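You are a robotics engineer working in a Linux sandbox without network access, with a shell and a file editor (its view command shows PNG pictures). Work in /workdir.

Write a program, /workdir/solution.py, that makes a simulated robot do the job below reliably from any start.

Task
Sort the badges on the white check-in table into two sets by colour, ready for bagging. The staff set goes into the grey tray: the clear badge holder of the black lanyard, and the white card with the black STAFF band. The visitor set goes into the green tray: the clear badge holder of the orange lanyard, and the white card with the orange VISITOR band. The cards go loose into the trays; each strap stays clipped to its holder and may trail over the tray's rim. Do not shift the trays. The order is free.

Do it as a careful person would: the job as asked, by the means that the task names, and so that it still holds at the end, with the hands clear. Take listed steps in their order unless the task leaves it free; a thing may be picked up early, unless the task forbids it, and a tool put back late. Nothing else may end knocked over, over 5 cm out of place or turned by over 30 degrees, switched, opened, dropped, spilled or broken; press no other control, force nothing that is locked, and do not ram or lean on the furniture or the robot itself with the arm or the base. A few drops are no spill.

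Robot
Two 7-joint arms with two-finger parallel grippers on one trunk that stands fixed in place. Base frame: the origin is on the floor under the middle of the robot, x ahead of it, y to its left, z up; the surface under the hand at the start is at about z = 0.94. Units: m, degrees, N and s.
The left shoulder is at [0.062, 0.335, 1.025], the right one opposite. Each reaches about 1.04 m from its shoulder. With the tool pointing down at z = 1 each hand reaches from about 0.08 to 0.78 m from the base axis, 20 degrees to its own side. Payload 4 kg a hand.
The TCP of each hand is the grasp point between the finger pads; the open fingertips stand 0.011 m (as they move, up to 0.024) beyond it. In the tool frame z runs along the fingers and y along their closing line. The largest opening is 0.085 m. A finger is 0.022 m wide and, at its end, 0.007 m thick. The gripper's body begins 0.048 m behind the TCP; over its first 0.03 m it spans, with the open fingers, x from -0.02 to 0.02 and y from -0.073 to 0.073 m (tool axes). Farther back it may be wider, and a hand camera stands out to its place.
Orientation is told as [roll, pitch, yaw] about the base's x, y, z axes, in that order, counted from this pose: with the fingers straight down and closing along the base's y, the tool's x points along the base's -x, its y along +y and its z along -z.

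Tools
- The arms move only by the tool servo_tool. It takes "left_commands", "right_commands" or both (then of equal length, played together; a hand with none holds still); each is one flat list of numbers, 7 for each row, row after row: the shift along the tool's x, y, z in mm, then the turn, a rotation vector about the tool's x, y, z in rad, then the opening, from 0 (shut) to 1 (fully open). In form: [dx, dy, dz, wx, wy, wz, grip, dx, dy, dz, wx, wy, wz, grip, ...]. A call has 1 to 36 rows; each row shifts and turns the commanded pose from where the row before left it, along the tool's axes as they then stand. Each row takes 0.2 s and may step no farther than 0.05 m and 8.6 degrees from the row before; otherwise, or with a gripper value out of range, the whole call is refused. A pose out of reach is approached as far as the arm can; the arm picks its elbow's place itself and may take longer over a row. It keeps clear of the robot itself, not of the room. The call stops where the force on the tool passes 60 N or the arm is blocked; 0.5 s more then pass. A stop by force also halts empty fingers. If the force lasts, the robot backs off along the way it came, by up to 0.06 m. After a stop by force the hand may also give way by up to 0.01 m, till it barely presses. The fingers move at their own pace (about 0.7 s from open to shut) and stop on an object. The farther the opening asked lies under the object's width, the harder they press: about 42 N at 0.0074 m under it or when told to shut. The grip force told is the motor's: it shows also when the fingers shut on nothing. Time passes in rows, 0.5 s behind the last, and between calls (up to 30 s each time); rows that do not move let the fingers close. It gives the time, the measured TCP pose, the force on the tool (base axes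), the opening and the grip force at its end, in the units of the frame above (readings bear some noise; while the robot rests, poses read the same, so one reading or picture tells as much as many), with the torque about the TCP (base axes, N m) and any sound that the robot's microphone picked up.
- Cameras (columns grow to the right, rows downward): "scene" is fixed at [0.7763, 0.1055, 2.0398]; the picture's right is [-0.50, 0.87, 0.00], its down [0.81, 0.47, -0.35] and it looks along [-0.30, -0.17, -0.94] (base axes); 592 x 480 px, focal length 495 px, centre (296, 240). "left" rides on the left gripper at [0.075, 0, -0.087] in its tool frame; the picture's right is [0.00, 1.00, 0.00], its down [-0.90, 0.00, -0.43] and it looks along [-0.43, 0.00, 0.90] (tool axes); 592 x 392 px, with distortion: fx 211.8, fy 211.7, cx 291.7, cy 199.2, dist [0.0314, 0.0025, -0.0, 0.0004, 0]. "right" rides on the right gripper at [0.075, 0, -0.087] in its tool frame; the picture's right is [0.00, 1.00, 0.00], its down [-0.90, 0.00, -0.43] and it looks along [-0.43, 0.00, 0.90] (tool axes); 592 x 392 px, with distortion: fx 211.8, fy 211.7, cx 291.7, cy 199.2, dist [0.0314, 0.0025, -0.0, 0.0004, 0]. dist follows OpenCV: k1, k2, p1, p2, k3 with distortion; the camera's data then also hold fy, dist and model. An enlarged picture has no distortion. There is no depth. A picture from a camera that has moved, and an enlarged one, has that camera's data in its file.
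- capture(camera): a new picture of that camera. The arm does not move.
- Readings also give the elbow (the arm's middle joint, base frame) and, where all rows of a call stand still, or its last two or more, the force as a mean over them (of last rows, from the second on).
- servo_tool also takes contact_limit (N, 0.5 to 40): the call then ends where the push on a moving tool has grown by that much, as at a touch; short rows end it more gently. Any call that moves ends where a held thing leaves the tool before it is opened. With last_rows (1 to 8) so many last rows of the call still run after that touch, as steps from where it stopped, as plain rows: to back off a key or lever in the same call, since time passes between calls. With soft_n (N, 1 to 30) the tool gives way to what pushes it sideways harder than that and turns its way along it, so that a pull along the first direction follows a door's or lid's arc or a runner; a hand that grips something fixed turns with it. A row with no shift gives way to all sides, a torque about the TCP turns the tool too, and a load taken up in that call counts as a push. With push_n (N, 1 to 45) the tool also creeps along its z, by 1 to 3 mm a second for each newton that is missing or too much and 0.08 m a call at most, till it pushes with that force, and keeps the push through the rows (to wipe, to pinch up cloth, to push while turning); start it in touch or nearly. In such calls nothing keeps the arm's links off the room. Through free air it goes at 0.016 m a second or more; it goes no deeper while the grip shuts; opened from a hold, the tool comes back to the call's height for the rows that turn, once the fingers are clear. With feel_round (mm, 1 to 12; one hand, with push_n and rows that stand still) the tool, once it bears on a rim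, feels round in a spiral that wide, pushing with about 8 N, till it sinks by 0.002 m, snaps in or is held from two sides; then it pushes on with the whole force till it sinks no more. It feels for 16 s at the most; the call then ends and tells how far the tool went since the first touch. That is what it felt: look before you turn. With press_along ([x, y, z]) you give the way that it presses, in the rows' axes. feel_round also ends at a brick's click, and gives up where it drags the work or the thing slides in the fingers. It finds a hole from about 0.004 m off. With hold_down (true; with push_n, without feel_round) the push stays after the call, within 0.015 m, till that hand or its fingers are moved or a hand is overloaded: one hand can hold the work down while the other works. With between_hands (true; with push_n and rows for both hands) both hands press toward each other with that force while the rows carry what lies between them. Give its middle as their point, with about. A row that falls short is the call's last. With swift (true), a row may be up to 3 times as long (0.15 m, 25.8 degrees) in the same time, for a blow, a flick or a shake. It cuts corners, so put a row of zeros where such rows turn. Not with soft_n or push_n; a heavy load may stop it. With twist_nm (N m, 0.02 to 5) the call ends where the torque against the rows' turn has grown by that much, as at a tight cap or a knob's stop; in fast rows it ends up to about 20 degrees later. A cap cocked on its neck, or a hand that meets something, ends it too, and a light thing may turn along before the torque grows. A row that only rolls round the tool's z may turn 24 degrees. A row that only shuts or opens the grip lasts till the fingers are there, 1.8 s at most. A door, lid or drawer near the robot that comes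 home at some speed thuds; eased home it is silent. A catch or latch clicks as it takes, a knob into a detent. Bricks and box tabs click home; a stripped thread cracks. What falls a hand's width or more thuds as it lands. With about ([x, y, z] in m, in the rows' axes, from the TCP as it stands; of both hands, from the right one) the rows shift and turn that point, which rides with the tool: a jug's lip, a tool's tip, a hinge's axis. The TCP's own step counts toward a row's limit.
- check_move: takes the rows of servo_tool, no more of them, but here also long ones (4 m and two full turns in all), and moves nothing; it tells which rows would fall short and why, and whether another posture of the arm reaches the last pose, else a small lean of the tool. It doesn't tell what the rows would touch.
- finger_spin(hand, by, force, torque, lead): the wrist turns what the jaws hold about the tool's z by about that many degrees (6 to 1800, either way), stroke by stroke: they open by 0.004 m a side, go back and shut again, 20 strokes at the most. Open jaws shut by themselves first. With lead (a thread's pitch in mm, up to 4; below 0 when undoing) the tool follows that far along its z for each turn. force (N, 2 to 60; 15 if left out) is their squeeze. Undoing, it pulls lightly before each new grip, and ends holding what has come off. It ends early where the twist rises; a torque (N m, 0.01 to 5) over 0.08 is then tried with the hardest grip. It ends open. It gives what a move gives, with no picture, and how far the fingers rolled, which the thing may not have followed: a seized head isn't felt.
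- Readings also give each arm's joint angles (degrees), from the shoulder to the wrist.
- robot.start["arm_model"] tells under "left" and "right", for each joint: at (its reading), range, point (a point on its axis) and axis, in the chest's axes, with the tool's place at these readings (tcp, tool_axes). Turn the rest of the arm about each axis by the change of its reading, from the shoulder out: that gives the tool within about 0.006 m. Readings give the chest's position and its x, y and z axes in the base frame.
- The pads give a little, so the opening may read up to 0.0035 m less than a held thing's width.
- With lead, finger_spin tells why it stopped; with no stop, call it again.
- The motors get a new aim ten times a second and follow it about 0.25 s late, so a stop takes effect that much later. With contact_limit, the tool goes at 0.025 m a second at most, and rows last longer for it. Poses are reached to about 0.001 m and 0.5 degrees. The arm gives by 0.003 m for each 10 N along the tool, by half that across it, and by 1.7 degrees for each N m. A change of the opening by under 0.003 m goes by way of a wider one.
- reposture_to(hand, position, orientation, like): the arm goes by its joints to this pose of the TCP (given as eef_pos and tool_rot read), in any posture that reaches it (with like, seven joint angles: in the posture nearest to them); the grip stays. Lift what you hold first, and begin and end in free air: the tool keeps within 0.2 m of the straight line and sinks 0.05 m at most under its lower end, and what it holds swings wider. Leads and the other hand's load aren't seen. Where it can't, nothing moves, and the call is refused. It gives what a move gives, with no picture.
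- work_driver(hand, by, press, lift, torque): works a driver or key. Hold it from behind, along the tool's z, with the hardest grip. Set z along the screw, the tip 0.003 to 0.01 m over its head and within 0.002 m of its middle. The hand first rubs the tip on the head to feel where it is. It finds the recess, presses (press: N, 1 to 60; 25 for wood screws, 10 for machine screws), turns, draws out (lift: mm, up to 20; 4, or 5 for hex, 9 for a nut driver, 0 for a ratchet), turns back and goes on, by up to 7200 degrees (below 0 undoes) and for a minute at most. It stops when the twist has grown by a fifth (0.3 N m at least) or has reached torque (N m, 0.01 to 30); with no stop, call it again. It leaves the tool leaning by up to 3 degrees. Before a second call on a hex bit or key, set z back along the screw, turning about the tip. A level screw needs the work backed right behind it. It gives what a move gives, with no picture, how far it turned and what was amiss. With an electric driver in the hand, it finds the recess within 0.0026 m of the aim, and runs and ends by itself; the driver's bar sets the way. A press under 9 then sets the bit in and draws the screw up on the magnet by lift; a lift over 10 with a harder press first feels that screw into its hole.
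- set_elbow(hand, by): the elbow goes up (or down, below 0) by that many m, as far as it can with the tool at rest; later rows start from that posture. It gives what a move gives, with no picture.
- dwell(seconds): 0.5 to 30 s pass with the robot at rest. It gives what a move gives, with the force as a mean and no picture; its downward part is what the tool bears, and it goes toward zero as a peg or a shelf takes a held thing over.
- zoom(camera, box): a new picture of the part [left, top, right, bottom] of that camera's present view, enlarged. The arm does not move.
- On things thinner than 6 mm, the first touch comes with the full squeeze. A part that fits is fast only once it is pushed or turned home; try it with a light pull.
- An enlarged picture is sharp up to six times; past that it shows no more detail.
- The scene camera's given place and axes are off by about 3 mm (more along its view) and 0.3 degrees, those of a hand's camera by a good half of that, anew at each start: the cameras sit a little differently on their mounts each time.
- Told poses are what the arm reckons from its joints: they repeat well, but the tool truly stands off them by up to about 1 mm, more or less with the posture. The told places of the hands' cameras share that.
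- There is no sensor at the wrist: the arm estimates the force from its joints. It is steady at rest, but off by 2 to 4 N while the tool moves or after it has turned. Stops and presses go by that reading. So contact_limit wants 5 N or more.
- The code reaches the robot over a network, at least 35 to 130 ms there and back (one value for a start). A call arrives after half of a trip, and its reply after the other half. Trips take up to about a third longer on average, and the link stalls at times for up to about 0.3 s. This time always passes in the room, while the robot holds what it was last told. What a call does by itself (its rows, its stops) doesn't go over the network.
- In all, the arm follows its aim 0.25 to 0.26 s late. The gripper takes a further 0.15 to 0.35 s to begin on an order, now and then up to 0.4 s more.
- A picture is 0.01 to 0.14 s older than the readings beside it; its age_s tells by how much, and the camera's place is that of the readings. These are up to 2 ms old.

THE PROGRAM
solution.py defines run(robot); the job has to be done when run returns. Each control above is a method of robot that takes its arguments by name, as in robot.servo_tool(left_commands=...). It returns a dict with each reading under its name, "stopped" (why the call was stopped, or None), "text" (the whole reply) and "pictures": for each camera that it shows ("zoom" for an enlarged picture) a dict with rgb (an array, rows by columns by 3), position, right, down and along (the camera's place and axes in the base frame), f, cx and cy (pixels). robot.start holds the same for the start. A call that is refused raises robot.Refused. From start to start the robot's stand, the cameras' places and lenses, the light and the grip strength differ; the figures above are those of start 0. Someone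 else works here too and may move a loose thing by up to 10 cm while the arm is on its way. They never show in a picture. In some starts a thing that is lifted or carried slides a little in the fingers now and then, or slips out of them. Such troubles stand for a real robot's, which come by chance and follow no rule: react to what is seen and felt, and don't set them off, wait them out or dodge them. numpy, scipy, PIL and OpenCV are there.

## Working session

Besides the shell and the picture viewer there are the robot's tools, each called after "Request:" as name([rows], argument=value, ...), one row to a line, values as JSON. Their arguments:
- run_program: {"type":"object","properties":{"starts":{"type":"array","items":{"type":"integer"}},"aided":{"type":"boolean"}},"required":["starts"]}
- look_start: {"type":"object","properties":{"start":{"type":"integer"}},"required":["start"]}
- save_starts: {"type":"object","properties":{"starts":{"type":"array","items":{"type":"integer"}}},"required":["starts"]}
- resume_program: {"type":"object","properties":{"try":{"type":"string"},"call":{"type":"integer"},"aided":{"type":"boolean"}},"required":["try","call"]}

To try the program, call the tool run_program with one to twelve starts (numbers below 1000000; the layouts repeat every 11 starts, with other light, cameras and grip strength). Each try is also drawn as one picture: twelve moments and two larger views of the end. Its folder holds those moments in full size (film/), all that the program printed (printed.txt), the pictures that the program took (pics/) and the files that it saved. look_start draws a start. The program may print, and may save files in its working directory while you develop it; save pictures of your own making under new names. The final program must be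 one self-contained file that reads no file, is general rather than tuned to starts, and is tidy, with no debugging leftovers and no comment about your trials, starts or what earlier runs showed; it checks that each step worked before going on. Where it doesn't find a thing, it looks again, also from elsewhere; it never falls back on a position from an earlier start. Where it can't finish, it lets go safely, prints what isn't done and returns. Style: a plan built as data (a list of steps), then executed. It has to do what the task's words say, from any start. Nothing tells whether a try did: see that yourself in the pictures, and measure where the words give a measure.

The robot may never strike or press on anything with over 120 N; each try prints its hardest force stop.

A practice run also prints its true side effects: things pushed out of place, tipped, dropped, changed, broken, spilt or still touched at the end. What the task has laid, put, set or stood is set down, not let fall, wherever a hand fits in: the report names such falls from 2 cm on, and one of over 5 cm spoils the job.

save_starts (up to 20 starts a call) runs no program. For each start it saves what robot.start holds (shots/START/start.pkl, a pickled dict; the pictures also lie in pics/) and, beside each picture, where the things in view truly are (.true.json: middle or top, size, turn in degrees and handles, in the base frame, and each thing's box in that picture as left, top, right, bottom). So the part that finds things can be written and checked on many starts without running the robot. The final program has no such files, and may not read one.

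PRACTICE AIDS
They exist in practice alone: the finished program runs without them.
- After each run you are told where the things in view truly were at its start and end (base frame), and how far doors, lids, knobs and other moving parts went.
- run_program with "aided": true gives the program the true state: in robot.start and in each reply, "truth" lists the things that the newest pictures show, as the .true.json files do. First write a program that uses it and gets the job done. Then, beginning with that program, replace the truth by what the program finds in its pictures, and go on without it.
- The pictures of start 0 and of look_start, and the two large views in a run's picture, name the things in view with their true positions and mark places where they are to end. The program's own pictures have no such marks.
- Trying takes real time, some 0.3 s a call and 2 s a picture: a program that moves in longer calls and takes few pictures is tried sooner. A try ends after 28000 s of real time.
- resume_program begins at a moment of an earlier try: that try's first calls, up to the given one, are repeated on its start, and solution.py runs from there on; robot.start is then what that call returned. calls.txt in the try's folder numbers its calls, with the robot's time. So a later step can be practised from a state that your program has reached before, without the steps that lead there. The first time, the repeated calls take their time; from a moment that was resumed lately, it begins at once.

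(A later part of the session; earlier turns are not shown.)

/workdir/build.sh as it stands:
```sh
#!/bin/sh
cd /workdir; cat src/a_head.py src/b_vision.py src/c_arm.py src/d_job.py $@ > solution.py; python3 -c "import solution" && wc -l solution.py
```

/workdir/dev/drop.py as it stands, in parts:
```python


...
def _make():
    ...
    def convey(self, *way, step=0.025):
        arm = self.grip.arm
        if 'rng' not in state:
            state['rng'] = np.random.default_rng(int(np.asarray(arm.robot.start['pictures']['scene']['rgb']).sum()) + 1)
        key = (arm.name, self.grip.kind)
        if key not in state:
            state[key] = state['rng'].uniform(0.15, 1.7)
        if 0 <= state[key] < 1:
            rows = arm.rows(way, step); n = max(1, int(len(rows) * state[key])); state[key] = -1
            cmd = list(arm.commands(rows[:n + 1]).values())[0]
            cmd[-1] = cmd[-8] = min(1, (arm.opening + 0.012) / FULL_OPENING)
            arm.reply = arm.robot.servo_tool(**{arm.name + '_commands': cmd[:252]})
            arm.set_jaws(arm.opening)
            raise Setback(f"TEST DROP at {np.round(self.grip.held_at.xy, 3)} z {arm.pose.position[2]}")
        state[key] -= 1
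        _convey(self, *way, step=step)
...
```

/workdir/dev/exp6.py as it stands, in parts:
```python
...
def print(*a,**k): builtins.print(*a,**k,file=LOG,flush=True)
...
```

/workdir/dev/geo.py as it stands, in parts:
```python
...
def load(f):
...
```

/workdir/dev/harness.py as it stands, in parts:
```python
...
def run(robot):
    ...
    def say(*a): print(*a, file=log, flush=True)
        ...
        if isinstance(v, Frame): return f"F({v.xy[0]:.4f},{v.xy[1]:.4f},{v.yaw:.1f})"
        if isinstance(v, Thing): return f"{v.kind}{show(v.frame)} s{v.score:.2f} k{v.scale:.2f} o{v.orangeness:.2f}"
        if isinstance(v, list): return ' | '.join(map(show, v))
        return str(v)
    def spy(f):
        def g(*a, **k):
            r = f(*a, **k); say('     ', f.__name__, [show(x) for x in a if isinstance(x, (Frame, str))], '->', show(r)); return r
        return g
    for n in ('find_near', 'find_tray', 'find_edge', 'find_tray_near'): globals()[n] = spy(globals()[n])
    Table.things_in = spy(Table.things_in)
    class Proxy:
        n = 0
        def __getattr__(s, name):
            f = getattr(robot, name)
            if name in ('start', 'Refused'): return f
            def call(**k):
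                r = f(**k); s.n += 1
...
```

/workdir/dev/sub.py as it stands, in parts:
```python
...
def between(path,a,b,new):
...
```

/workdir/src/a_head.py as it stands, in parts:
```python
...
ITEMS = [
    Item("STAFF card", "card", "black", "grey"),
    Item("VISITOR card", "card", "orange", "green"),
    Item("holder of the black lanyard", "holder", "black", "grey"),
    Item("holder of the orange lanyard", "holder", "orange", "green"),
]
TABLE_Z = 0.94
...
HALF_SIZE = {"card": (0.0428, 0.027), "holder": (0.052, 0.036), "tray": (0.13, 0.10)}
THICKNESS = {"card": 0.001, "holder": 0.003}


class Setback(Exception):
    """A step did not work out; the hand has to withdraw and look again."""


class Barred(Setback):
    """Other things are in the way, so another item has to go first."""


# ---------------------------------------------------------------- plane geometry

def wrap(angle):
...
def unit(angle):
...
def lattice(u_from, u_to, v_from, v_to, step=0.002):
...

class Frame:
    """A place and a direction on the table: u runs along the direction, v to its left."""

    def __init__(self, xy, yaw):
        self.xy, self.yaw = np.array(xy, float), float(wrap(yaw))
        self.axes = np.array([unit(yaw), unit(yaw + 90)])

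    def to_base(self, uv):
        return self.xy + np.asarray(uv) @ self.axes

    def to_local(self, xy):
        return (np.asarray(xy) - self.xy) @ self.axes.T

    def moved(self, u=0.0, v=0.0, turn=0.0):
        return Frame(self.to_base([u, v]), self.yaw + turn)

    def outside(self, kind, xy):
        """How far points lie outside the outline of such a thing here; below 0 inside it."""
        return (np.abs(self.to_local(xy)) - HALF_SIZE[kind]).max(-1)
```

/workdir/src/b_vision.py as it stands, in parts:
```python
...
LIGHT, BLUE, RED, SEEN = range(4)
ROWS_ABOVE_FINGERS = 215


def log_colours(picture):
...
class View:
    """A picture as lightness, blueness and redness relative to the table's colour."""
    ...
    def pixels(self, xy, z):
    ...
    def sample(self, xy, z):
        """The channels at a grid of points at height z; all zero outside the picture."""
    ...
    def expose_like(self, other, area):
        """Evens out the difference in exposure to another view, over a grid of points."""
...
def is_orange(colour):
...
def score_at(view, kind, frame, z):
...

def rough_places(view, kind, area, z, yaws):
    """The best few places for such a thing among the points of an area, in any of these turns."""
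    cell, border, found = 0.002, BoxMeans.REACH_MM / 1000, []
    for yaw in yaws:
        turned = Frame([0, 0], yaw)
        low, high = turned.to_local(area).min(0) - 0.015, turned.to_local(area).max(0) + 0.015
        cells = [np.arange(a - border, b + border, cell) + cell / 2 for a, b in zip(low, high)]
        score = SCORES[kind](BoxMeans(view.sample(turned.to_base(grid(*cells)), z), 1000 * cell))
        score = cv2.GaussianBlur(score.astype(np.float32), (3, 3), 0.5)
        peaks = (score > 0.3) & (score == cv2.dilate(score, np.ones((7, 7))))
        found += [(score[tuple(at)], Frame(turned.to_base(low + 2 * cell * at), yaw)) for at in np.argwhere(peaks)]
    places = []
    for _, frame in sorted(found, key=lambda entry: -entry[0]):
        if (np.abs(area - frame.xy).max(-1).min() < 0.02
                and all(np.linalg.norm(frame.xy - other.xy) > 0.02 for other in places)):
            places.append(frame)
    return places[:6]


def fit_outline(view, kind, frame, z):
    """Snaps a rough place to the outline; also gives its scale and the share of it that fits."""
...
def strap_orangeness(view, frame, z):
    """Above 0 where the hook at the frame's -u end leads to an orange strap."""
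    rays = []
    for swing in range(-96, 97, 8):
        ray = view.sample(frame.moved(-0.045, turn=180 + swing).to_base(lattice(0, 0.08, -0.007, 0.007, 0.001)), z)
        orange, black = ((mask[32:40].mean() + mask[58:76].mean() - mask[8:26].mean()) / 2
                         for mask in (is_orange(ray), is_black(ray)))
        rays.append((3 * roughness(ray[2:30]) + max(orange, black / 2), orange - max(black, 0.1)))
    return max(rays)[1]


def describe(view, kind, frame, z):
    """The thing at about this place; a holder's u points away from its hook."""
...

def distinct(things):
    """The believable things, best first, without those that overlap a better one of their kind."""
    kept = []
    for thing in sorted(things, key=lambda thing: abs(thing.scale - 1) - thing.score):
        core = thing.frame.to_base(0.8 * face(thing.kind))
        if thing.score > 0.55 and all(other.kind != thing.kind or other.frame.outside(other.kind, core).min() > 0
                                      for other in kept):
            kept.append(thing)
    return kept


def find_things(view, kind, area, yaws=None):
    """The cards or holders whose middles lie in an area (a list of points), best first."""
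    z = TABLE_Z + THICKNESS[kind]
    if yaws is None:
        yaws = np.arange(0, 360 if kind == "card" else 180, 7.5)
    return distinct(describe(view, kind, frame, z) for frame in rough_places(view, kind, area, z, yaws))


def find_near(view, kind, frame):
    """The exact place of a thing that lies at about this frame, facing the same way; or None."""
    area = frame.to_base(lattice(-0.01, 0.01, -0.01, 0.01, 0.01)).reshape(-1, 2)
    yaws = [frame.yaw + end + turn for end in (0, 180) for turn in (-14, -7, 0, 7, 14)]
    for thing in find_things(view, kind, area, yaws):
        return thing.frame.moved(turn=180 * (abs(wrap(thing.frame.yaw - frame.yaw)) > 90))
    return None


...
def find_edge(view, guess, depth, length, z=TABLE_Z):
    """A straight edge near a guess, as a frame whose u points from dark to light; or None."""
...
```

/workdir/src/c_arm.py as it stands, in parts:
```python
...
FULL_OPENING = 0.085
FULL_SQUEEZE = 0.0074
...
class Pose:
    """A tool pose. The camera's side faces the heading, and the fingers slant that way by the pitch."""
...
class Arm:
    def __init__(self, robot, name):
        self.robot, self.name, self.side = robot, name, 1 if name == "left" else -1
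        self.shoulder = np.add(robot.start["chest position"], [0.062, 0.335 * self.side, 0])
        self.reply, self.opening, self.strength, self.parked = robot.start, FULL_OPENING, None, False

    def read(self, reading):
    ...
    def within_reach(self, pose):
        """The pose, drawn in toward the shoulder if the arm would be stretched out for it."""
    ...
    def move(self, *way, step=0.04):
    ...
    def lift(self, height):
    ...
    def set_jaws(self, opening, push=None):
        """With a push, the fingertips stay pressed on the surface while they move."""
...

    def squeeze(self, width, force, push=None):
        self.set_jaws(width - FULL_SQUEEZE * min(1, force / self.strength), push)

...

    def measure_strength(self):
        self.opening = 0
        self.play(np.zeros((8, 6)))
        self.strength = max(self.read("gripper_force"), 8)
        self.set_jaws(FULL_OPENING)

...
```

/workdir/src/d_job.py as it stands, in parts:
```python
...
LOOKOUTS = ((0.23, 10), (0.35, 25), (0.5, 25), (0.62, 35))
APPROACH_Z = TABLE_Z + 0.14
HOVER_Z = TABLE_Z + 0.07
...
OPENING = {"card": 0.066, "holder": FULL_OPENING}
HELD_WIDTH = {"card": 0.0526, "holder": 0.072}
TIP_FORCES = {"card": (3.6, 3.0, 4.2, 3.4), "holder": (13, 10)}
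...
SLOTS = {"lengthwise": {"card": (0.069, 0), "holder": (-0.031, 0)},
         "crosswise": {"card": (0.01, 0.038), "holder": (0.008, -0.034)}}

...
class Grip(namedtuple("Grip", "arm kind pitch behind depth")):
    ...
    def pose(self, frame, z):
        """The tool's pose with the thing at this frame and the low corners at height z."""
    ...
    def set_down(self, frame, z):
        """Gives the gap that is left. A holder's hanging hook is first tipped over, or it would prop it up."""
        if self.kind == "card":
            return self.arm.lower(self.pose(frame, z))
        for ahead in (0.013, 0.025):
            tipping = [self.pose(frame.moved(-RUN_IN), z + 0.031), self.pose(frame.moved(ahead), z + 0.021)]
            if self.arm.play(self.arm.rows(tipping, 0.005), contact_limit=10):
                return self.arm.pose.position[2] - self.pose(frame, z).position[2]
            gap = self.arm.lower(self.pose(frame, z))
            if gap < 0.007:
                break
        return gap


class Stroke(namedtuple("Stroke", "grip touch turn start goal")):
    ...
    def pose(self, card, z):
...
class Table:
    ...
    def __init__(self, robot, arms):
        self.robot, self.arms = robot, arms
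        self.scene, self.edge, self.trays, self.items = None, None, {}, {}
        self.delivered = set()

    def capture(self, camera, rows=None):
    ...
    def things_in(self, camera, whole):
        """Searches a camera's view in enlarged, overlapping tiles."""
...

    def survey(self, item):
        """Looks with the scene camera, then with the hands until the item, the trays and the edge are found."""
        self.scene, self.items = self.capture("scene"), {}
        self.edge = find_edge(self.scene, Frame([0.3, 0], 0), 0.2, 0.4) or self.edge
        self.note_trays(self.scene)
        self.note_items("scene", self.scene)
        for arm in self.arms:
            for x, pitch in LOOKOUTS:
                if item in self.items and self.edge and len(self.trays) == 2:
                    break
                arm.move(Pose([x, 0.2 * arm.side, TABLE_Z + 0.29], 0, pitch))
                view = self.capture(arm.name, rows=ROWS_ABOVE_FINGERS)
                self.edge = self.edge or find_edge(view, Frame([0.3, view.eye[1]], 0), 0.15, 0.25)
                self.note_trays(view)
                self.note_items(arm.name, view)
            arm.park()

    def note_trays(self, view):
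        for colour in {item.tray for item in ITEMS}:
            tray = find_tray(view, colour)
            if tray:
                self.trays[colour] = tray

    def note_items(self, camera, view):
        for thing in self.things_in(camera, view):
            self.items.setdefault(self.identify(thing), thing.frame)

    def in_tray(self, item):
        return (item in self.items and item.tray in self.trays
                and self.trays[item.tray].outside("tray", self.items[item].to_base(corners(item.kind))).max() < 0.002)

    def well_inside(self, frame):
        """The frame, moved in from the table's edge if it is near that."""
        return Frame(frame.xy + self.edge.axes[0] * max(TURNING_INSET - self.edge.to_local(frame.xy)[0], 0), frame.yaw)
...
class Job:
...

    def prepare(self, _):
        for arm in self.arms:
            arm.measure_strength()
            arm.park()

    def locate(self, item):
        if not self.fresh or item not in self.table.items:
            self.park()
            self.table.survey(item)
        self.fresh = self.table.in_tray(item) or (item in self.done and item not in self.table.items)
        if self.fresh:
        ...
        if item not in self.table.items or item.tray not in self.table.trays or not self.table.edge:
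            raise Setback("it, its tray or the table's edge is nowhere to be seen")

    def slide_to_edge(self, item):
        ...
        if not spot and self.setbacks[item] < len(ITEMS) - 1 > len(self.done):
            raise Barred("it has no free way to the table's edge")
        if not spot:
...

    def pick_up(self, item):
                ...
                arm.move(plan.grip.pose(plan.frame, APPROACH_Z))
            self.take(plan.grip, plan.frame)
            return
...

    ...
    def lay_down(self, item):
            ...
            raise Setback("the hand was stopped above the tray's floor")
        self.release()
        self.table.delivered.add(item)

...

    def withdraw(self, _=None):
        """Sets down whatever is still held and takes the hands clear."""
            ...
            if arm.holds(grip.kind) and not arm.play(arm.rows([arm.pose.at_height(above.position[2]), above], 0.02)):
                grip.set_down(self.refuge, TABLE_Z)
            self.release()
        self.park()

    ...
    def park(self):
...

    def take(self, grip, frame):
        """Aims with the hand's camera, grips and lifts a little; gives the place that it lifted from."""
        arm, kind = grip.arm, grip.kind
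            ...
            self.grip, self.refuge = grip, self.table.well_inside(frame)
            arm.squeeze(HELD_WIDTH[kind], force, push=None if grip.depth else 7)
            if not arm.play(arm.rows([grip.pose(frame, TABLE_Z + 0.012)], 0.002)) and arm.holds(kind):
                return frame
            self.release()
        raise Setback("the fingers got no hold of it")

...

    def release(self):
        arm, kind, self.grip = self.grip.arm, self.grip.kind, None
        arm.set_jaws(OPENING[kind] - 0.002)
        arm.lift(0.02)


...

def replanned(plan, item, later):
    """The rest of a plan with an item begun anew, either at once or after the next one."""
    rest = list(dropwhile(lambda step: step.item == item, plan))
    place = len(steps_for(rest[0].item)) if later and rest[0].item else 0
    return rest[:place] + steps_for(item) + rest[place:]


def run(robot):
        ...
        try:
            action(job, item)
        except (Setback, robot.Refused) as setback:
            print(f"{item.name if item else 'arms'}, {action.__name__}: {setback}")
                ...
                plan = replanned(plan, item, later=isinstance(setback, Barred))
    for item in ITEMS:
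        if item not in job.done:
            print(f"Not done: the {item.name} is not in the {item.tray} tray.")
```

View /workdir/viz/s.png

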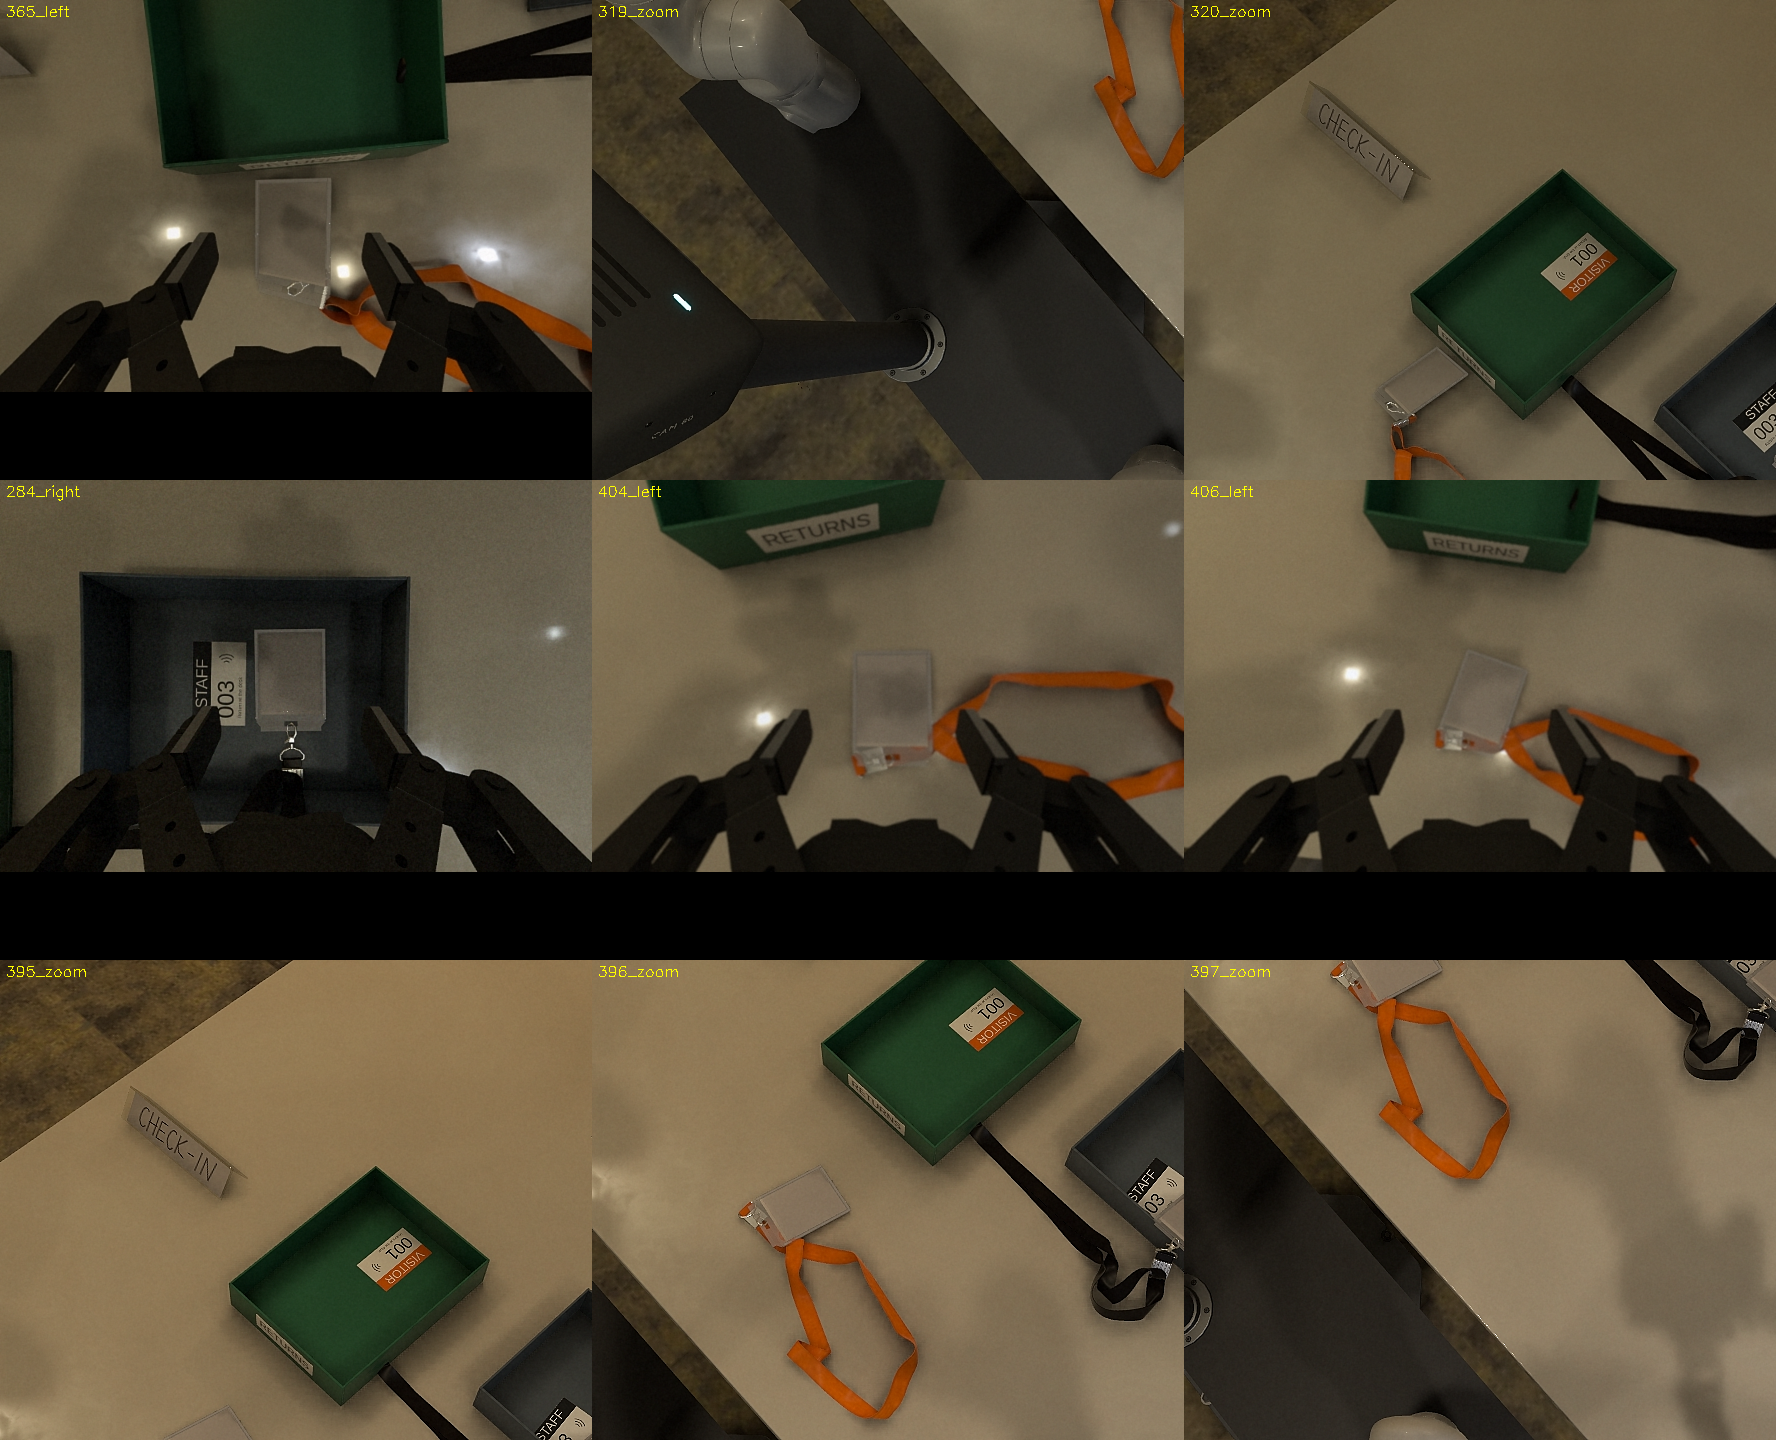

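```bash
cd /workdir && cp -r src dev/src_v2 && python3 - <<'EOF'
from dev.sub import sub, between
between('src/a_head.py','class Frame:','    def outside(','''class Frame:
    """A place and a direction on the table: u runs along the direction, v to its left.

    The squash tells how much shorter u and v look from above where a thing leans.
    """

    def __init__(self, xy, yaw, squash=FLAT):
        self.xy, self.yaw, self.squash = np.array(xy, float), float(wrap(yaw)), squash
        self.axes = np.array([unit(yaw), unit(yaw + 90)])

    def to_base(self, uv):
        return self.xy + np.multiply(uv, self.squash) @ self.axes

    def to_local(self, xy):
        return (np.asarray(xy) - self.xy) @ self.axes.T / self.squash

    def moved(self, u=0.0, v=0.0, turn=0.0):
        return Frame(self.to_base([u, v]), self.yaw + turn, self.squash)

''')
sub('src/a_head.py',[('"holder": 0.003}\n','"holder": 0.003}\nFLAT, LEANING = (1, 1), [(0.86, 1), (1, 0.86)]\n')])
sub('src/b_vision.py',[('def rough_places(view, kind, area, z, yaws):','def rough_places(view, kind, area, z, yaws, squash):'),
('turned = Frame([0, 0], yaw)','turned = Frame([0, 0], yaw, squash)'),
('Frame(turned.to_base(low + 2 * cell * at), yaw))','turned.moved(*low + 2 * cell * at))'),
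('def find_things(view, kind, area, yaws=None):','def find_things(view, kind, area, squash, yaws=None):'),
('rough_places(view, kind, area, z, yaws))','rough_places(view, kind, area, z, yaws, squash))')])
EOF
./build.sh dev/harness.py; cat > dev/tl.py <<'EOF'
import sys,re,ast,numpy as np
sys.path.insert(0,'/workdir')
import solution as S
from dev.geo import load
from dev.pic import pic
def cases(runs):
    for run in runs:
        seen=set()
        for l in open(f'/workdir/runs/{run}/log.txt'):
            m=re.match(r'(\d+) (\S*)capture (\w+) (\[.*\])',l)
            if not m or 'carry' in m.group(2): continue
            for name,c,yaw,tilt in ast.literal_eval(m.group(4)):
                if name in('long b','orange') and tilt>=2:
                    key=(m.group(2),m.group(3),name,round(c[0],2),round(c[1]*50), int(m.group(1))%4 if 'aim' in l else 0)
                    if key not in seen and ('survey' not in l or m.group(3)=='scene'):
                        seen.add(key); yield run,int(m.group(1)),m.group(3),name,c,yaw,tilt
def views(run,call,cam,c):
    whole=S.View(load(pic(run,call)))
    if cam!='scene': 
        if np.linalg.norm(whole.eye[:2]-c[:2])<0.08: yield whole
        return
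    for k in range(1,10):
        try: f=pic(run,call+k)
        except ValueError: break
        if 'zoom' not in f: break
        v=S.View(load(f),whole.table); v.expose_like(whole,S.SURVEY_AREA)
        p=v.pixels(np.array(c[:2]),0.94)
        if abs(p[0]-296)<165 and abs(p[1]-240)<135: yield v; return
if __name__=='__main__':
  for run,call,cam,name,c,yaw,tilt in cases(sys.argv[1:]):
    for v in views(run,call,cam,c):
        area=(np.array(c[:2])+S.lattice(-0.02,0.02,-0.02,0.02,0.02)).reshape(-1,2); out=[]
        for sq in [S.FLAT]+S.LEANING:
            z=0.943
            ts=[(S.describe(v,'holder',f,z),f) for f in S.rough_places(v,'holder',area,z,np.arange(0,180,7.5),sq)]
            if not ts: out.append('-'); continue
            t,f=max(ts,key=lambda t:t[0].score); fr,sc,fit=S.fit_outline(v,'holder',f,z)
            out.append(f"s{t.score:.2f} (b{S.score_at(v,'holder',fr,z):.2f} f{fit:.2f} k{sc:.2f}) {(t.frame.xy[0]-c[0])*1e3:.0f},{(t.frame.xy[1]-c[1])*1e3:.0f},{S.wrap(t.frame.yaw-yaw):.0f} o{t.orangeness:.1f}")
        print(run[-2:],call,cam[0],name[0],tilt,' | '.join(out))
EOF
python3 dev/tl.py 024_start36 024_start37 024_start38 024_start39
```

```text
1099 solution.py
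36 212 s l 31 s0.40 (b0.50 f0.60 k1.00) 35,2,-1 o-0.1 | s0.37 (b0.39 f0.70 k1.06) 30,3,-1 o-0.1 | -
36 314 s l 31 s0.29 (b0.41 f0.55 k1.03) -4,5,-6 o-0.9 | s0.30 (b0.50 f0.50 k1.03) 27,2,-2 o-0.2 | s0.09 (b0.36 f0.40 k0.99) 15,16,-93 o-0.5
36 416 s l 31 s0.44 (b0.49 f0.65 k1.01) 33,1,-4 o-0.1 | s0.30 (b0.49 f0.50 k1.02) 27,2,-4 o-0.1 | s0.18 (b0.31 f0.70 k1.06) 15,20,-91 o-1.0
36 518 s l 31 s0.25 (b0.42 f0.50 k1.05) 36,5,-2 o-0.1 | s0.31 (b0.52 f0.50 k1.01) 27,6,-1 o-0.1 | s0.30 (b0.37 f0.60 k0.99) 33,-2,-3 o-0.1
36 620 s l 31 s0.22 (b0.54 f0.40 k1.01) 33,1,-7 o-0.1 | s0.24 (b0.49 f0.45 k0.98) 25,2,-2 o-0.2 | s0.26 (b0.37 f0.55 k0.98) 33,-4,-1 o-0.4
36 851 r l 31 - | - | -
37 226 s l 31 s0.56 (b0.70 f0.60 k1.00) 12,23,-90 o-0.3 | s0.30 (b0.42 f0.55 k1.00) 21,7,-3 o-0.4 | s0.61 (b0.76 f0.60 k1.00) 8,23,-89 o-0.1
37 353 s o 5 s0.73 (b0.73 f0.85 k0.99) -5,8,0 o0.0 | s0.57 (b0.69 f0.85 k0.97) 3,7,-180 o-0.1 | s0.23 (b0.38 f0.70 k1.01) 12,-13,-90 o0.0
37 366 l o 5 s0.55 (b0.68 f0.60 k1.01) 1,-1,2 o0.3 | s0.46 (b0.82 f0.70 k1.01) 8,-3,1 o0.4 | s0.47 (b0.58 f0.60 k1.00) 2,4,1 o0.2
37 368 l o 5 s0.57 (b0.71 f0.60 k1.01) 1,-1,2 o0.3 | s0.43 (b0.74 f0.70 k1.02) 7,-2,-178 o-0.1 | s0.34 (b0.56 f0.50 k1.00) 2,5,2 o0.3
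37 443 s l 31 s0.49 (b0.70 f0.55 k1.01) 13,24,-91 o-0.3 | s0.38 (b0.55 f0.55 k1.00) 13,16,-92 o-0.6 | s0.74 (b0.74 f0.70 k1.01) 8,24,-90 o-0.1
38 296 s o 7 s0.69 (b0.69 f0.75 k0.99) -2,-6,-1 o0.0 | s0.51 (b0.76 f0.95 k0.99) 5,-9,179 o-0.1 | s0.30 (b0.60 f0.45 k1.03) -4,-6,-1 o0.1
38 308 l o 7 s0.73 (b0.73 f0.80 k1.03) -1,1,1 o0.3 | s0.40 (b0.85 f0.85 k1.01) 7,-3,-180 o0.1 | s0.36 (b0.40 f0.65 k1.04) 1,5,-1 o-0.4
39 220 s l 3 s0.98 (b0.98 f1.00 k0.99) -0,1,-0 o-0.7 | s0.49 (b0.80 f1.00 k0.97) 8,2,179 o-0.3 | s0.66 (b0.66 f0.80 k1.00) -0,-3,-1 o-0.3
39 233 r l 3 s0.97 (b0.97 f0.90 k1.00) 2,1,-1 o-0.8 | s0.61 (b0.80 f0.85 k0.99) 10,1,-1 o-0.1 | s0.30 (b0.43 f0.55 k0.99) -20,-16,90 o-0.6
39 280 s o 26 - | - | s0.27 (b0.45 f0.50 k0.99) 2,4,5 o0.4
39 328 l o 26 s0.63 (b0.63 f0.80 k0.97) 2,-2,0 o0.5 | s0.41 (b0.51 f0.60 k0.98) -18,-0,-0 o0.6 | s0.16 (b0.24 f0.55 k0.99) -20,-16,89 o0.8
39 337 l o 26 s0.63 (b0.63 f0.85 k0.98) 2,-3,1 o0.5 | s0.41 (b0.66 f0.75 k1.00) 7,-3,-180 o-0.1 | s0.41 (b0.41 f0.70 k0.96) 3,3,1 o0.3
39 347 s o 27 - | - | s0.23 (b0.38 f0.50 k0.99) 2,4,6 o0.3
39 507 l o 27 s0.64 (b0.64 f0.75 k0.99) 1,-3,1 o0.5 | s0.35 (b0.44 f0.60 k1.00) -14,-1,1 o0.5 | s0.05 (b0.08 f0.50 k1.05) -2,-1,1 o0.5
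39 574 l o 27 s0.64 (b0.64 f0.80 k0.98) 1,-3,1 o0.6 | s0.43 (b0.70 f0.80 k1.00) 7,-5,-179 o-0.1 | s0.13 (b0.13 f0.70 k1.05) -2,-0,0 o0.5
39 632 l o 28 s0.62 (b0.62 f0.80 k0.98) 1,-3,1 o0.6 | s0.40 (b0.50 f0.60 k0.99) -13,0,0 o0.5 | s0.10 (b0.14 f0.55 k1.04) -2,-1,2 o0.6
39 642 s o 28 - | - | -
```

```bash
cd /workdir && cp dev/src_v2/* src/ && python3 - <<'EOF'
from dev.sub import sub, between
between('src/a_head.py','class Setback','# ---------------------------------------------------------------- plane','''class Setback(Exception):
    """A step did not work out; the hand has to withdraw and look again."""

    def __init__(self, reason, weight=1, postpone=False):
        super().__init__(reason)
        self.weight, self.postpone = weight, postpone


''')
sub('src/b_vision.py',[('def distinct(things):','def distinct(things, least=SURE):'),
('thing.score > 0.55 and all(other.kind != thing.kind or other.frame.outside(other.kind, core).min() > 0\n                                      for',
 'thing.score > least and all(other.kind != thing.kind or other.frame.outside(other.kind, core).min() > 0\n                                       for'),
('def find_things(view, kind, area, yaws=None):','def find_things(view, kind, area, yaws=None, least=SURE):'),
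('    return distinct(describe(view, kind, frame, z) for frame in rough_places(view, kind, area, z, yaws))',
 '    return distinct([describe(view, kind, frame, z) for frame in rough_places(view, kind, area, z, yaws)], least)'),
('find_things(view, kind, area, yaws):','find_things(view, kind, area, yaws, LIKELY):'),
('ROWS_ABOVE_FINGERS = 215\n','ROWS_ABOVE_FINGERS = 215\nSURE, LIKELY = 0.55, 0.4\n')])
between('src/c_arm.py','    def squeeze(','    def measure_strength','''    def squeeze(self, widths, force, push=None):
        """Closes with about this force on a thing that has one of these widths."""
        self.least_force = force / 4
        for width in widths:
            self.set_jaws(width - FULL_SQUEEZE * min(1, force / self.strength), push)
            if self.read("gripper_force") > force / 2:
                break

    def holds(self, kind):
        return (self.opening < self.read("width") < 2 * HALF_SIZE[kind][1] + 0.004
                and self.read("gripper_force") > self.least_force)

''')
sub('src/c_arm.py',[('self.reply, self.opening, self.strength, self.parked = robot.start, FULL_OPENING, None, False\n',
 'self.reply, self.opening, self.parked = robot.start, FULL_OPENING, False\n        self.strength, self.least_force = None, None\n')])
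sub('src/d_job.py',[('HELD_WIDTH = {"card": 0.0526, "holder": 0.072}','HELD_WIDTHS = {"card": (0.0526,), "holder": (0.072, 0.0685, 0.065)}'),
('HELD_WIDTH[kind]','HELD_WIDTHS[kind]'),
('''raise Barred("it has no free way to the table's edge")''','''raise Setback("it has no free way to the table's edge", postpone=True)'''),
('''edge is nowhere to be seen")''','''edge is nowhere to be seen", weight=2, postpone=True)'''),
('def replanned(plan, item, later):','def replanned(plan, item, postpone):'),('if later and','if postpone and'),
])
between('src/d_job.py','        try:\n            action(job, item)','    for item in ITEMS:\n        if item not in job.done','''        try:
            job.perform(action, item)
        except Setback as setback:
            print(f"{item.name if item else 'arms'}, {action.__name__}: {setback}")
            job.withdraw()
            if item:
                job.setbacks[item] += setback.weight
                plan = replanned(plan, item, setback.postpone)
''')
sub('src/d_job.py',[('''    def prepare(self, _):''','''    def perform(self, action, item):
        try:
            action(self, item)
        except self.table.robot.Refused as refusal:
            raise Setback(str(refusal)) from refusal

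    def prepare(self, _):'''),
('"holder": (0.008, -0.034)','"holder": (0.015, -0.034)'),('for ahead in (0.013, 0.025)','for ahead in (0.013, 0.023)')])
EOF
cat > dev/resume.py <<'EOF'
EOF
./build.sh dev/harness.py; grep -n '^27[5-9] ' runs/024_start39/calls.txt
```

```text
1108 solution.py
275:275 464.6 s servo_tool
276:276 466.9 s servo_tool
277:277 468.1 s servo_tool
278:278 469.5 s servo_tool
279:279 473.0 s reposture_to
```

Request:
resume_program(try="024_start39", call=279, aided=true)

```text
start 39: the program ran to its end; ended at 855 s after 456 calls; force stops 0; side effects: lanyard orange holder was dropped, not set down; orange lanyard's badge holder was let fall 8 cm into its place; picture: runs/025_start39/film.png
truly, at the start (base frame, m): long black lanyard's badge holder middle [0.475, -0.29, 0.942], turned -81.0 degrees; packed tray middle [0.77, -0.17, 0.965], turned 0.0 degrees; orange lanyard's badge holder middle [0.235, -0.03, 0.942], turned -180.0 degrees; returns tray middle [0.68, 0.17, 0.965], turned -90.0 degrees; access card middle [0.29, 0.1, 0.94], turned -90.0 degrees; access card middle [0.29, 0.22, 0.94], turned -90.0 degrees; orange lanyard middle [0.288, -0.139, 0.945], its own corners [[0.291, -0.094, 0.941], [0.31, -0.088, 0.943], [0.292, -0.094, 0.943], [0.31, -0.087, 0.941]], 76% lying open; tape crimp middle [0.296, -0.076, 0.943], turned to 8.8 degrees (shut -170.0, open 170.0); swivel ring middle [0.289, -0.058, 0.944], turned to -0.0 degrees (shut 0.0, open 360.0); snap hook middle [0.283, -0.038, 0.943], turned to -71.0 degrees (shut -76.0, open 75.0); tape crimp middle [0.469, -0.197, 0.942], turned to -5.9 degrees (shut -170.0, open 170.0); swivel ring middle [0.469, -0.216, 0.943], turned to -0.0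 degrees (shut 0.0, open 360.0); snap hook middle [0.468, -0.237, 0.943], turned to -9.3 degrees (shut -75.0, open 75.0); long black lanyard middle [0.576, -0.088, 0.943], its own corners [[0.479, -0.181, 0.941], [0.479, -0.181, 0.943], [0.459, -0.181, 0.943], [0.459, -0.181, 0.941]], 61% lying open
truly, at the end (base frame, m): long black lanyard's badge holder middle [0.777, -0.206, 0.945], turned 1.0 degrees; packed tray middle [0.77, -0.17, 0.965], turned 0.0 degrees; orange lanyard's badge holder middle [0.483, 0.168, 0.957], turned -1.0 degrees; returns tray middle [0.68, 0.17, 0.965], turned -90.0 degrees; access card middle [0.782, -0.134, 0.943], turned -1.0 degrees; access card middle [0.732, 0.172, 0.944], turned -180.0 degrees; check-in sign middle [0.67, 0.497, 0.961], turned -88.0 degrees
truly, parts that move: tape crimp turns from -170 (shut) to 170 (open) degrees: 8.8 at the start, 8.8 to 8.8 on the way, 8.8 at the end; swivel ring turns from 0 (shut) to 360 (open) degrees: -0 at the start, -0 to -0 on the way, -0 at the end; snap hook turns from -76 (shut) to 75 (open) degrees: -71 at the start, -71 to -71 on the way, -71 at the end; tape crimp turns from -170 (shut) to 170 (open) degrees: -5.9 at the start, -5.9 to -5.9 on the way, -5.9 at the end; swivel ring turns from 0 (shut) to 360 (open) degrees: -0 at the start, -0 to -0 on the way, -0 at the end; snap hook turns from -75 (shut) to 75 (open) degrees: -9.3 at the start, -9.3 to -9.3 on the way, -9.3 at the end; snap hook turns from -76 (shut) to 75 (open) degrees: -71 at the start, -75.9 to -70.5 on the way, -70.5 at the end; snap hook turns from -75 (shut) to 75 (open) degrees: -9.3 at the start, -9.3 to 31.3 on the way, 3.6 at the end
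holder of the orange lanyard, locate: it, its tray or the table's edge is nowhere to be seen
holder of the orange lanyard, locate: it, its tray or the table's edge is nowhere to be seen
holder of the orange lanyard, locate: it, its tray or the table's edge is nowhere to be seen
holder of the orange lanyard, locate: it, its tray or the table's edge is nowhere to be seen
Not done: the holder of the orange lanyard is not in the green tray.
```

```bash
cd /workdir && python3 - <<'EOF'
from dev.sub import sub, between
sub('src/b_vision.py',[('''    return max(rays)[1]
''','''    around = view.sample(frame.to_base(lattice(-0.085, -0.025, -0.05, 0.05)), z)
    return max(rays)[1] + 1.5 * is_orange(around).mean()
''')])
between('src/d_job.py','    def survey(self, item):','    def note_trays','''    def survey(self, item):
        """Looks with the scene camera, then with the hands until the item, the trays and the edge are found."""
        self.scene, self.items = self.capture("scene"), {}
        self.edge = find_edge(self.scene, Frame([0.3, 0], 0), 0.2, 0.4) or self.edge
        self.note_trays(self.scene)
        self.note_items(self.things_in("scene", self.scene))
        if item in self.last_held:
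            self.look_closely(item, *self.last_held[item])
        for arm in self.arms:
            self.look_around(item, arm)

    def look_closely(self, item, grip, place):
        for back in (0.03, 0, 0.06):
            if item in self.items:
                break
            grip.arm.opening = FULL_OPENING
            grip.arm.move(*(grip.arm.within_reach(grip.pose(place.moved(-back), z)) for z in (APPROACH_Z, HOVER_Z)))
            area = place.to_base(lattice(-0.08, 0.04, -0.04, 0.04, 0.02)).reshape(-1, 2)
            self.note_items(find_things(self.capture(grip.arm.name), item.kind, area, least=LIKELY))
        grip.arm.park()

    def look_around(self, item, arm):
        for x, pitch in LOOKOUTS:
            if item in self.items and self.edge and len(self.trays) == 2:
                break
            arm.move(Pose([x, 0.2 * arm.side, TABLE_Z + 0.29], 0, pitch))
            view = self.capture(arm.name, ROWS_ABOVE_FINGERS)
            self.edge = self.edge or find_edge(view, Frame([0.3, view.eye[1]], 0), 0.15, 0.25)
            self.note_trays(view)
            self.note_items(self.things_in(arm.name, view))
        arm.park()

''')
sub('src/d_job.py',[('''    def note_items(self, camera, view):
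        for thing in self.things_in(camera, view):
''','''    def note_items(self, things):
        for thing in things:
'''),('self.delivered = set()','self.delivered, self.last_held = set(), {}'),
('def withdraw(self, _=None):','def withdraw(self, item):'),('job.withdraw()','job.withdraw(item)'),
('''                grip.set_down(self.refuge, TABLE_Z)
            self.release()''','''                grip.set_down(self.refuge, TABLE_Z)
            self.release(item)'''),
('''        self.release()
        self.table.delivered''','''        self.release(item)
        self.table.delivered'''),
('''                return frame
            self.release()''','''                return
            self.release(item)'''),
('def take(self, grip, frame):','def take(self, item, grip, frame):'),('self.take(plan.grip','self.take(item, plan.grip'),
("grips and lifts a little; gives the place that it lifted from.","grips and lifts a little."),
('''    def release(self):
        arm, kind, self.grip = self.grip.arm, self.grip.kind, None
        arm.set_jaws(OPENING[kind] - 0.002)
        arm.lift(0.02)
''','''    def release(self, item):
        grip, self.grip = self.grip, None
        self.table.last_held[item] = grip, grip.held_at
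        grip.arm.set_jaws(OPENING[item.kind] - 0.002)
        grip.arm.lift(0.02)
''')])
sub('dev/harness.py',[("'find_near',","'find_near', 'find_things',"),("r = f(*a, **k); say(","r = f(*a, **k)\n            if f.__name__ == 'find_things' and 'least' not in k: return r\n            say(")])
sub('dev/drop.py',[("state[key] = state['rng'].uniform(0.15, 1.7)","state[key] = state['rng'].uniform(0.7, 1.2) if self.grip.kind == 'holder' else -1")])
EOF
./build.sh dev/drop.py dev/harness.py
```

```text
1150 solution.py
```

Request:
run_program(starts=[37,38,39], aided=true)

```text
start 37: the program ran to its end; ended at 491 s after 350 calls; force stops 0; side effects: none; picture: runs/026_start37/film.png
truly, at the start (base frame, m): long black lanyard's badge holder middle [0.475, -0.34, 0.942], turned -81.0 degrees; packed tray middle [0.77, -0.22, 0.965], turned 0.0 degrees; orange lanyard's badge holder middle [0.235, -0.08, 0.942], turned -180.0 degrees; returns tray middle [0.68, 0.12, 0.965], turned -90.0 degrees; access card middle [0.29, 0.05, 0.94], turned -90.0 degrees; access card middle [0.29, 0.17, 0.94], turned -90.0 degrees; orange lanyard middle [0.288, -0.189, 0.945], its own corners [[0.291, -0.144, 0.941], [0.31, -0.138, 0.943], [0.292, -0.144, 0.943], [0.31, -0.137, 0.941]], 76% lying open; tape crimp middle [0.296, -0.126, 0.943], turned to 8.8 degrees (shut -170.0, open 170.0); swivel ring middle [0.289, -0.108, 0.944], turned to -0.0 degrees (shut 0.0, open 360.0); snap hook middle [0.283, -0.088, 0.943], turned to -71.0 degrees (shut -76.0, open 75.0); tape crimp middle [0.469, -0.247, 0.942], turned to -5.9 degrees (shut -170.0, open 170.0); swivel ring middle [0.469, -0.266, 0.943], turned to -0.0 degrees (shut 0.0, open 360.0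); snap hook middle [0.468, -0.287, 0.943], turned to -9.3 degrees (shut -75.0, open 75.0); long black lanyard middle [0.576, -0.138, 0.943], its own corners [[0.479, -0.231, 0.941], [0.479, -0.231, 0.943], [0.459, -0.231, 0.943], [0.459, -0.231, 0.941]], 61% lying open
truly, at the end (base frame, m): long black lanyard's badge holder middle [0.787, -0.255, 0.945], turned -2.0 degrees; packed tray middle [0.77, -0.22, 0.965], turned 0.0 degrees; orange lanyard's badge holder middle [0.648, 0.118, 0.945], turned -3.0 degrees; returns tray middle [0.68, 0.12, 0.965], turned -90.0 degrees; access card middle [0.782, -0.182, 0.943], turned -2.0 degrees; access card middle [0.75, 0.119, 0.944], turned -179.0 degrees
truly, parts that move: tape crimp turns from -170 (shut) to 170 (open) degrees: 8.8 at the start, 8.8 to 9.4 on the way, 9.4 at the end; swivel ring turns from 0 (shut) to 360 (open) degrees: -0 at the start, -0 to -0 on the way, 0 at the end; snap hook turns from -76 (shut) to 75 (open) degrees: -71 at the start, -71.9 to -71 on the way, -71.9 at the end; tape crimp turns from -170 (shut) to 170 (open) degrees: -5.9 at the start, -5.9 to -4.8 on the way, -4.8 at the end; swivel ring turns from 0 (shut) to 360 (open) degrees: -0 at the start, -0 to -0 on the way, -0 at the end; snap hook turns from -75 (shut) to 75 (open) degrees: -9.3 at the start, -9.3 to -9.3 on the way, -9.3 at the end; snap hook turns from -75 (shut) to 75 (open) degrees: -9.3 at the start, -9.3 to 57.2 on the way, 55 at the end; swivel ring turns from 0 (shut) to 360 (open) degrees: -0 at the start, -29.6 to -0 on the way, -19.9 at the end
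holder of the black lanyard, carry: TEST DROP at [ 0.635 -0.248] z 1.0494
holder of the black lanyard, locate: it, its tray or the table's edge is nowhere to be seen
holder of the orange lanyard, carry: TEST DROP at [0.407 0.119] z 0.9914

start 38: the program ran to its end; ended at 376 s after 237 calls; force stops 0; side effects: none; picture: runs/026_start38/film.png
truly, at the start (base frame, m): long black lanyard's badge holder middle [0.575, -0.24, 0.942], turned -81.0 degrees; packed tray middle [0.87, -0.12, 0.965], turned 0.0 degrees; orange lanyard's badge holder middle [0.335, 0.02, 0.942], turned -180.0 degrees; returns tray middle [0.78, 0.22, 0.965], turned -90.0 degrees; access card middle [0.39, 0.15, 0.94], turned -90.0 degrees; access card middle [0.39, 0.27, 0.94], turned -90.0 degrees; snap hook middle [0.383, 0.012, 0.943], turned to -71.0 degrees (shut -76.0, open 75.0); swivel ring middle [0.389, -0.008, 0.944], turned to -0.0 degrees (shut 0.0, open 360.0); tape crimp middle [0.396, -0.026, 0.943], turned to 8.8 degrees (shut -170.0, open 170.0); orange lanyard middle [0.388, -0.089, 0.945], its own corners [[0.391, -0.044, 0.941], [0.41, -0.038, 0.943], [0.392, -0.044, 0.943], [0.41, -0.038, 0.941]], 76% lying open
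truly, at the end (base frame, m): long black lanyard's badge holder middle [0.872, -0.157, 0.96], turned -1.0 degrees; packed tray middle [0.87, -0.12, 0.965], turned 0.0 degrees; orange lanyard's badge holder middle [0.751, 0.22, 0.945], turned -3.0 degrees; returns tray middle [0.78, 0.219, 0.965], turned -90.0 degrees; access card middle [0.882, -0.087, 0.943], turned -1.0 degrees; access card middle [0.849, 0.22, 0.944], turned -179.0 degrees
truly, parts that move: snap hook turns from -76 (shut) to 75 (open) degrees: -71 at the start, -75.9 to -70.5 on the way, -75.9 at the end; swivel ring turns from 0 (shut) to 360 (open) degrees: -0 at the start, -51.4 to 180 on the way, 180 at the end; tape crimp turns from -170 (shut) to 170 (open) degrees: 8.8 at the start, -131.9 to 30.9 on the way, -131.9 at the end; tape crimp turns from -170 (shut) to 170 (open) degrees: 8.8 at the start, 8.8 to 8.8 on the way, 8.8 at the end; tape crimp turns from -170 (shut) to 170 (open) degrees: -5.9 at the start, -5.9 to -5.9 on the way, -5.9 at the end; swivel ring turns from 0 (shut) to 360 (open) degrees: -0 at the start, -0 to -0 on the way, -0 at the end; swivel ring turns from 0 (shut) to 360 (open) degrees: -0 at the start, -0 to -0 on the way, -0 at the end; snap hook turns from -76 (shut) to 75 (open) degrees: -71 at the start, -71 to -71 on the way, -71 at the end
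holder of the black lanyard, carry: TEST DROP at [ 0.737 -0.16 ] z 1.0497
holder of the orange lanyard, carry: TEST DROP at [0.571 0.215] z 1.0474

start 39: the program ran to its end; ended at 383 s after 233 calls; force stops 0; side effects: none; picture: runs/026_start39/film.png
truly, at the start (base frame, m): long black lanyard's badge holder middle [0.475, -0.29, 0.942], turned -81.0 degrees; packed tray middle [0.77, -0.17, 0.965], turned 0.0 degrees; orange lanyard's badge holder middle [0.235, -0.03, 0.942], turned -180.0 degrees; returns tray middle [0.68, 0.17, 0.965], turned -90.0 degrees; access card middle [0.29, 0.1, 0.94], turned -90.0 degrees; access card middle [0.29, 0.22, 0.94], turned -90.0 degrees; orange lanyard middle [0.288, -0.139, 0.945], its own corners [[0.291, -0.094, 0.941], [0.31, -0.088, 0.943], [0.292, -0.094, 0.943], [0.31, -0.087, 0.941]], 76% lying open; tape crimp middle [0.296, -0.076, 0.943], turned to 8.8 degrees (shut -170.0, open 170.0); swivel ring middle [0.289, -0.058, 0.944], turned to -0.0 degrees (shut 0.0, open 360.0); snap hook middle [0.283, -0.038, 0.943], turned to -71.0 degrees (shut -76.0, open 75.0); tape crimp middle [0.469, -0.197, 0.942], turned to -5.9 degrees (shut -170.0, open 170.0); swivel ring middle [0.469, -0.216, 0.943], turned to -0.0 degrees (shut 0.0, open 360.0); snap hook middle [0.468, -0.237, 0.943], turned to -9.3 degrees (shut -75.0, open 75.0); long black lanyard middle [0.576, -0.088, 0.943], its own corners [[0.479, -0.181, 0.941], [0.479, -0.181, 0.943], [0.459, -0.181, 0.943], [0.459, -0.181, 0.941]], 61% lying open
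truly, at the end (base frame, m): long black lanyard's badge holder middle [0.787, -0.207, 0.945], turned 1.0 degrees; packed tray middle [0.77, -0.17, 0.965], turned 0.0 degrees; orange lanyard's badge holder middle [0.653, 0.171, 0.945], turned -2.0 degrees; returns tray middle [0.681, 0.169, 0.965], turned -90.0 degrees; access card middle [0.781, -0.135, 0.943], turned -1.0 degrees; access card middle [0.75, 0.169, 0.944], turned 180.0 degrees; check-in sign middle [0.67, 0.497, 0.961], turned -88.0 degrees
truly, parts that move: tape crimp turns from -170 (shut) to 170 (open) degrees: 8.8 at the start, 8.8 to 8.8 on the way, 8.8 at the end; swivel ring turns from 0 (shut) to 360 (open) degrees: -0 at the start, -0 to -0 on the way, -0 at the end; snap hook turns from -76 (shut) to 75 (open) degrees: -71 at the start, -71 to -71 on the way, -71 at the end; tape crimp turns from -170 (shut) to 170 (open) degrees: -5.9 at the start, -5.9 to -5.9 on the way, -5.9 at the end; swivel ring turns from 0 (shut) to 360 (open) degrees: -0 at the start, -0 to -0 on the way, -0 at the end; snap hook turns from -75 (shut) to 75 (open) degrees: -9.3 at the start, -9.3 to -9.3 on the way, -9.3 at the end; snap hook turns from -76 (shut) to 75 (open) degrees: -71 at the start, -75.9 to -70.6 on the way, -71.1 at the end; snap hook turns from -75 (shut) to 75 (open) degrees: -9.3 at the start, -52.3 to 19.2 on the way, -2.3 at the end
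holder of the black lanyard, carry: TEST DROP at [ 0.581 -0.201] z 1.0345
holder of the orange lanyard, carry: TEST DROP at [0.419 0.166] z 0.9918
```

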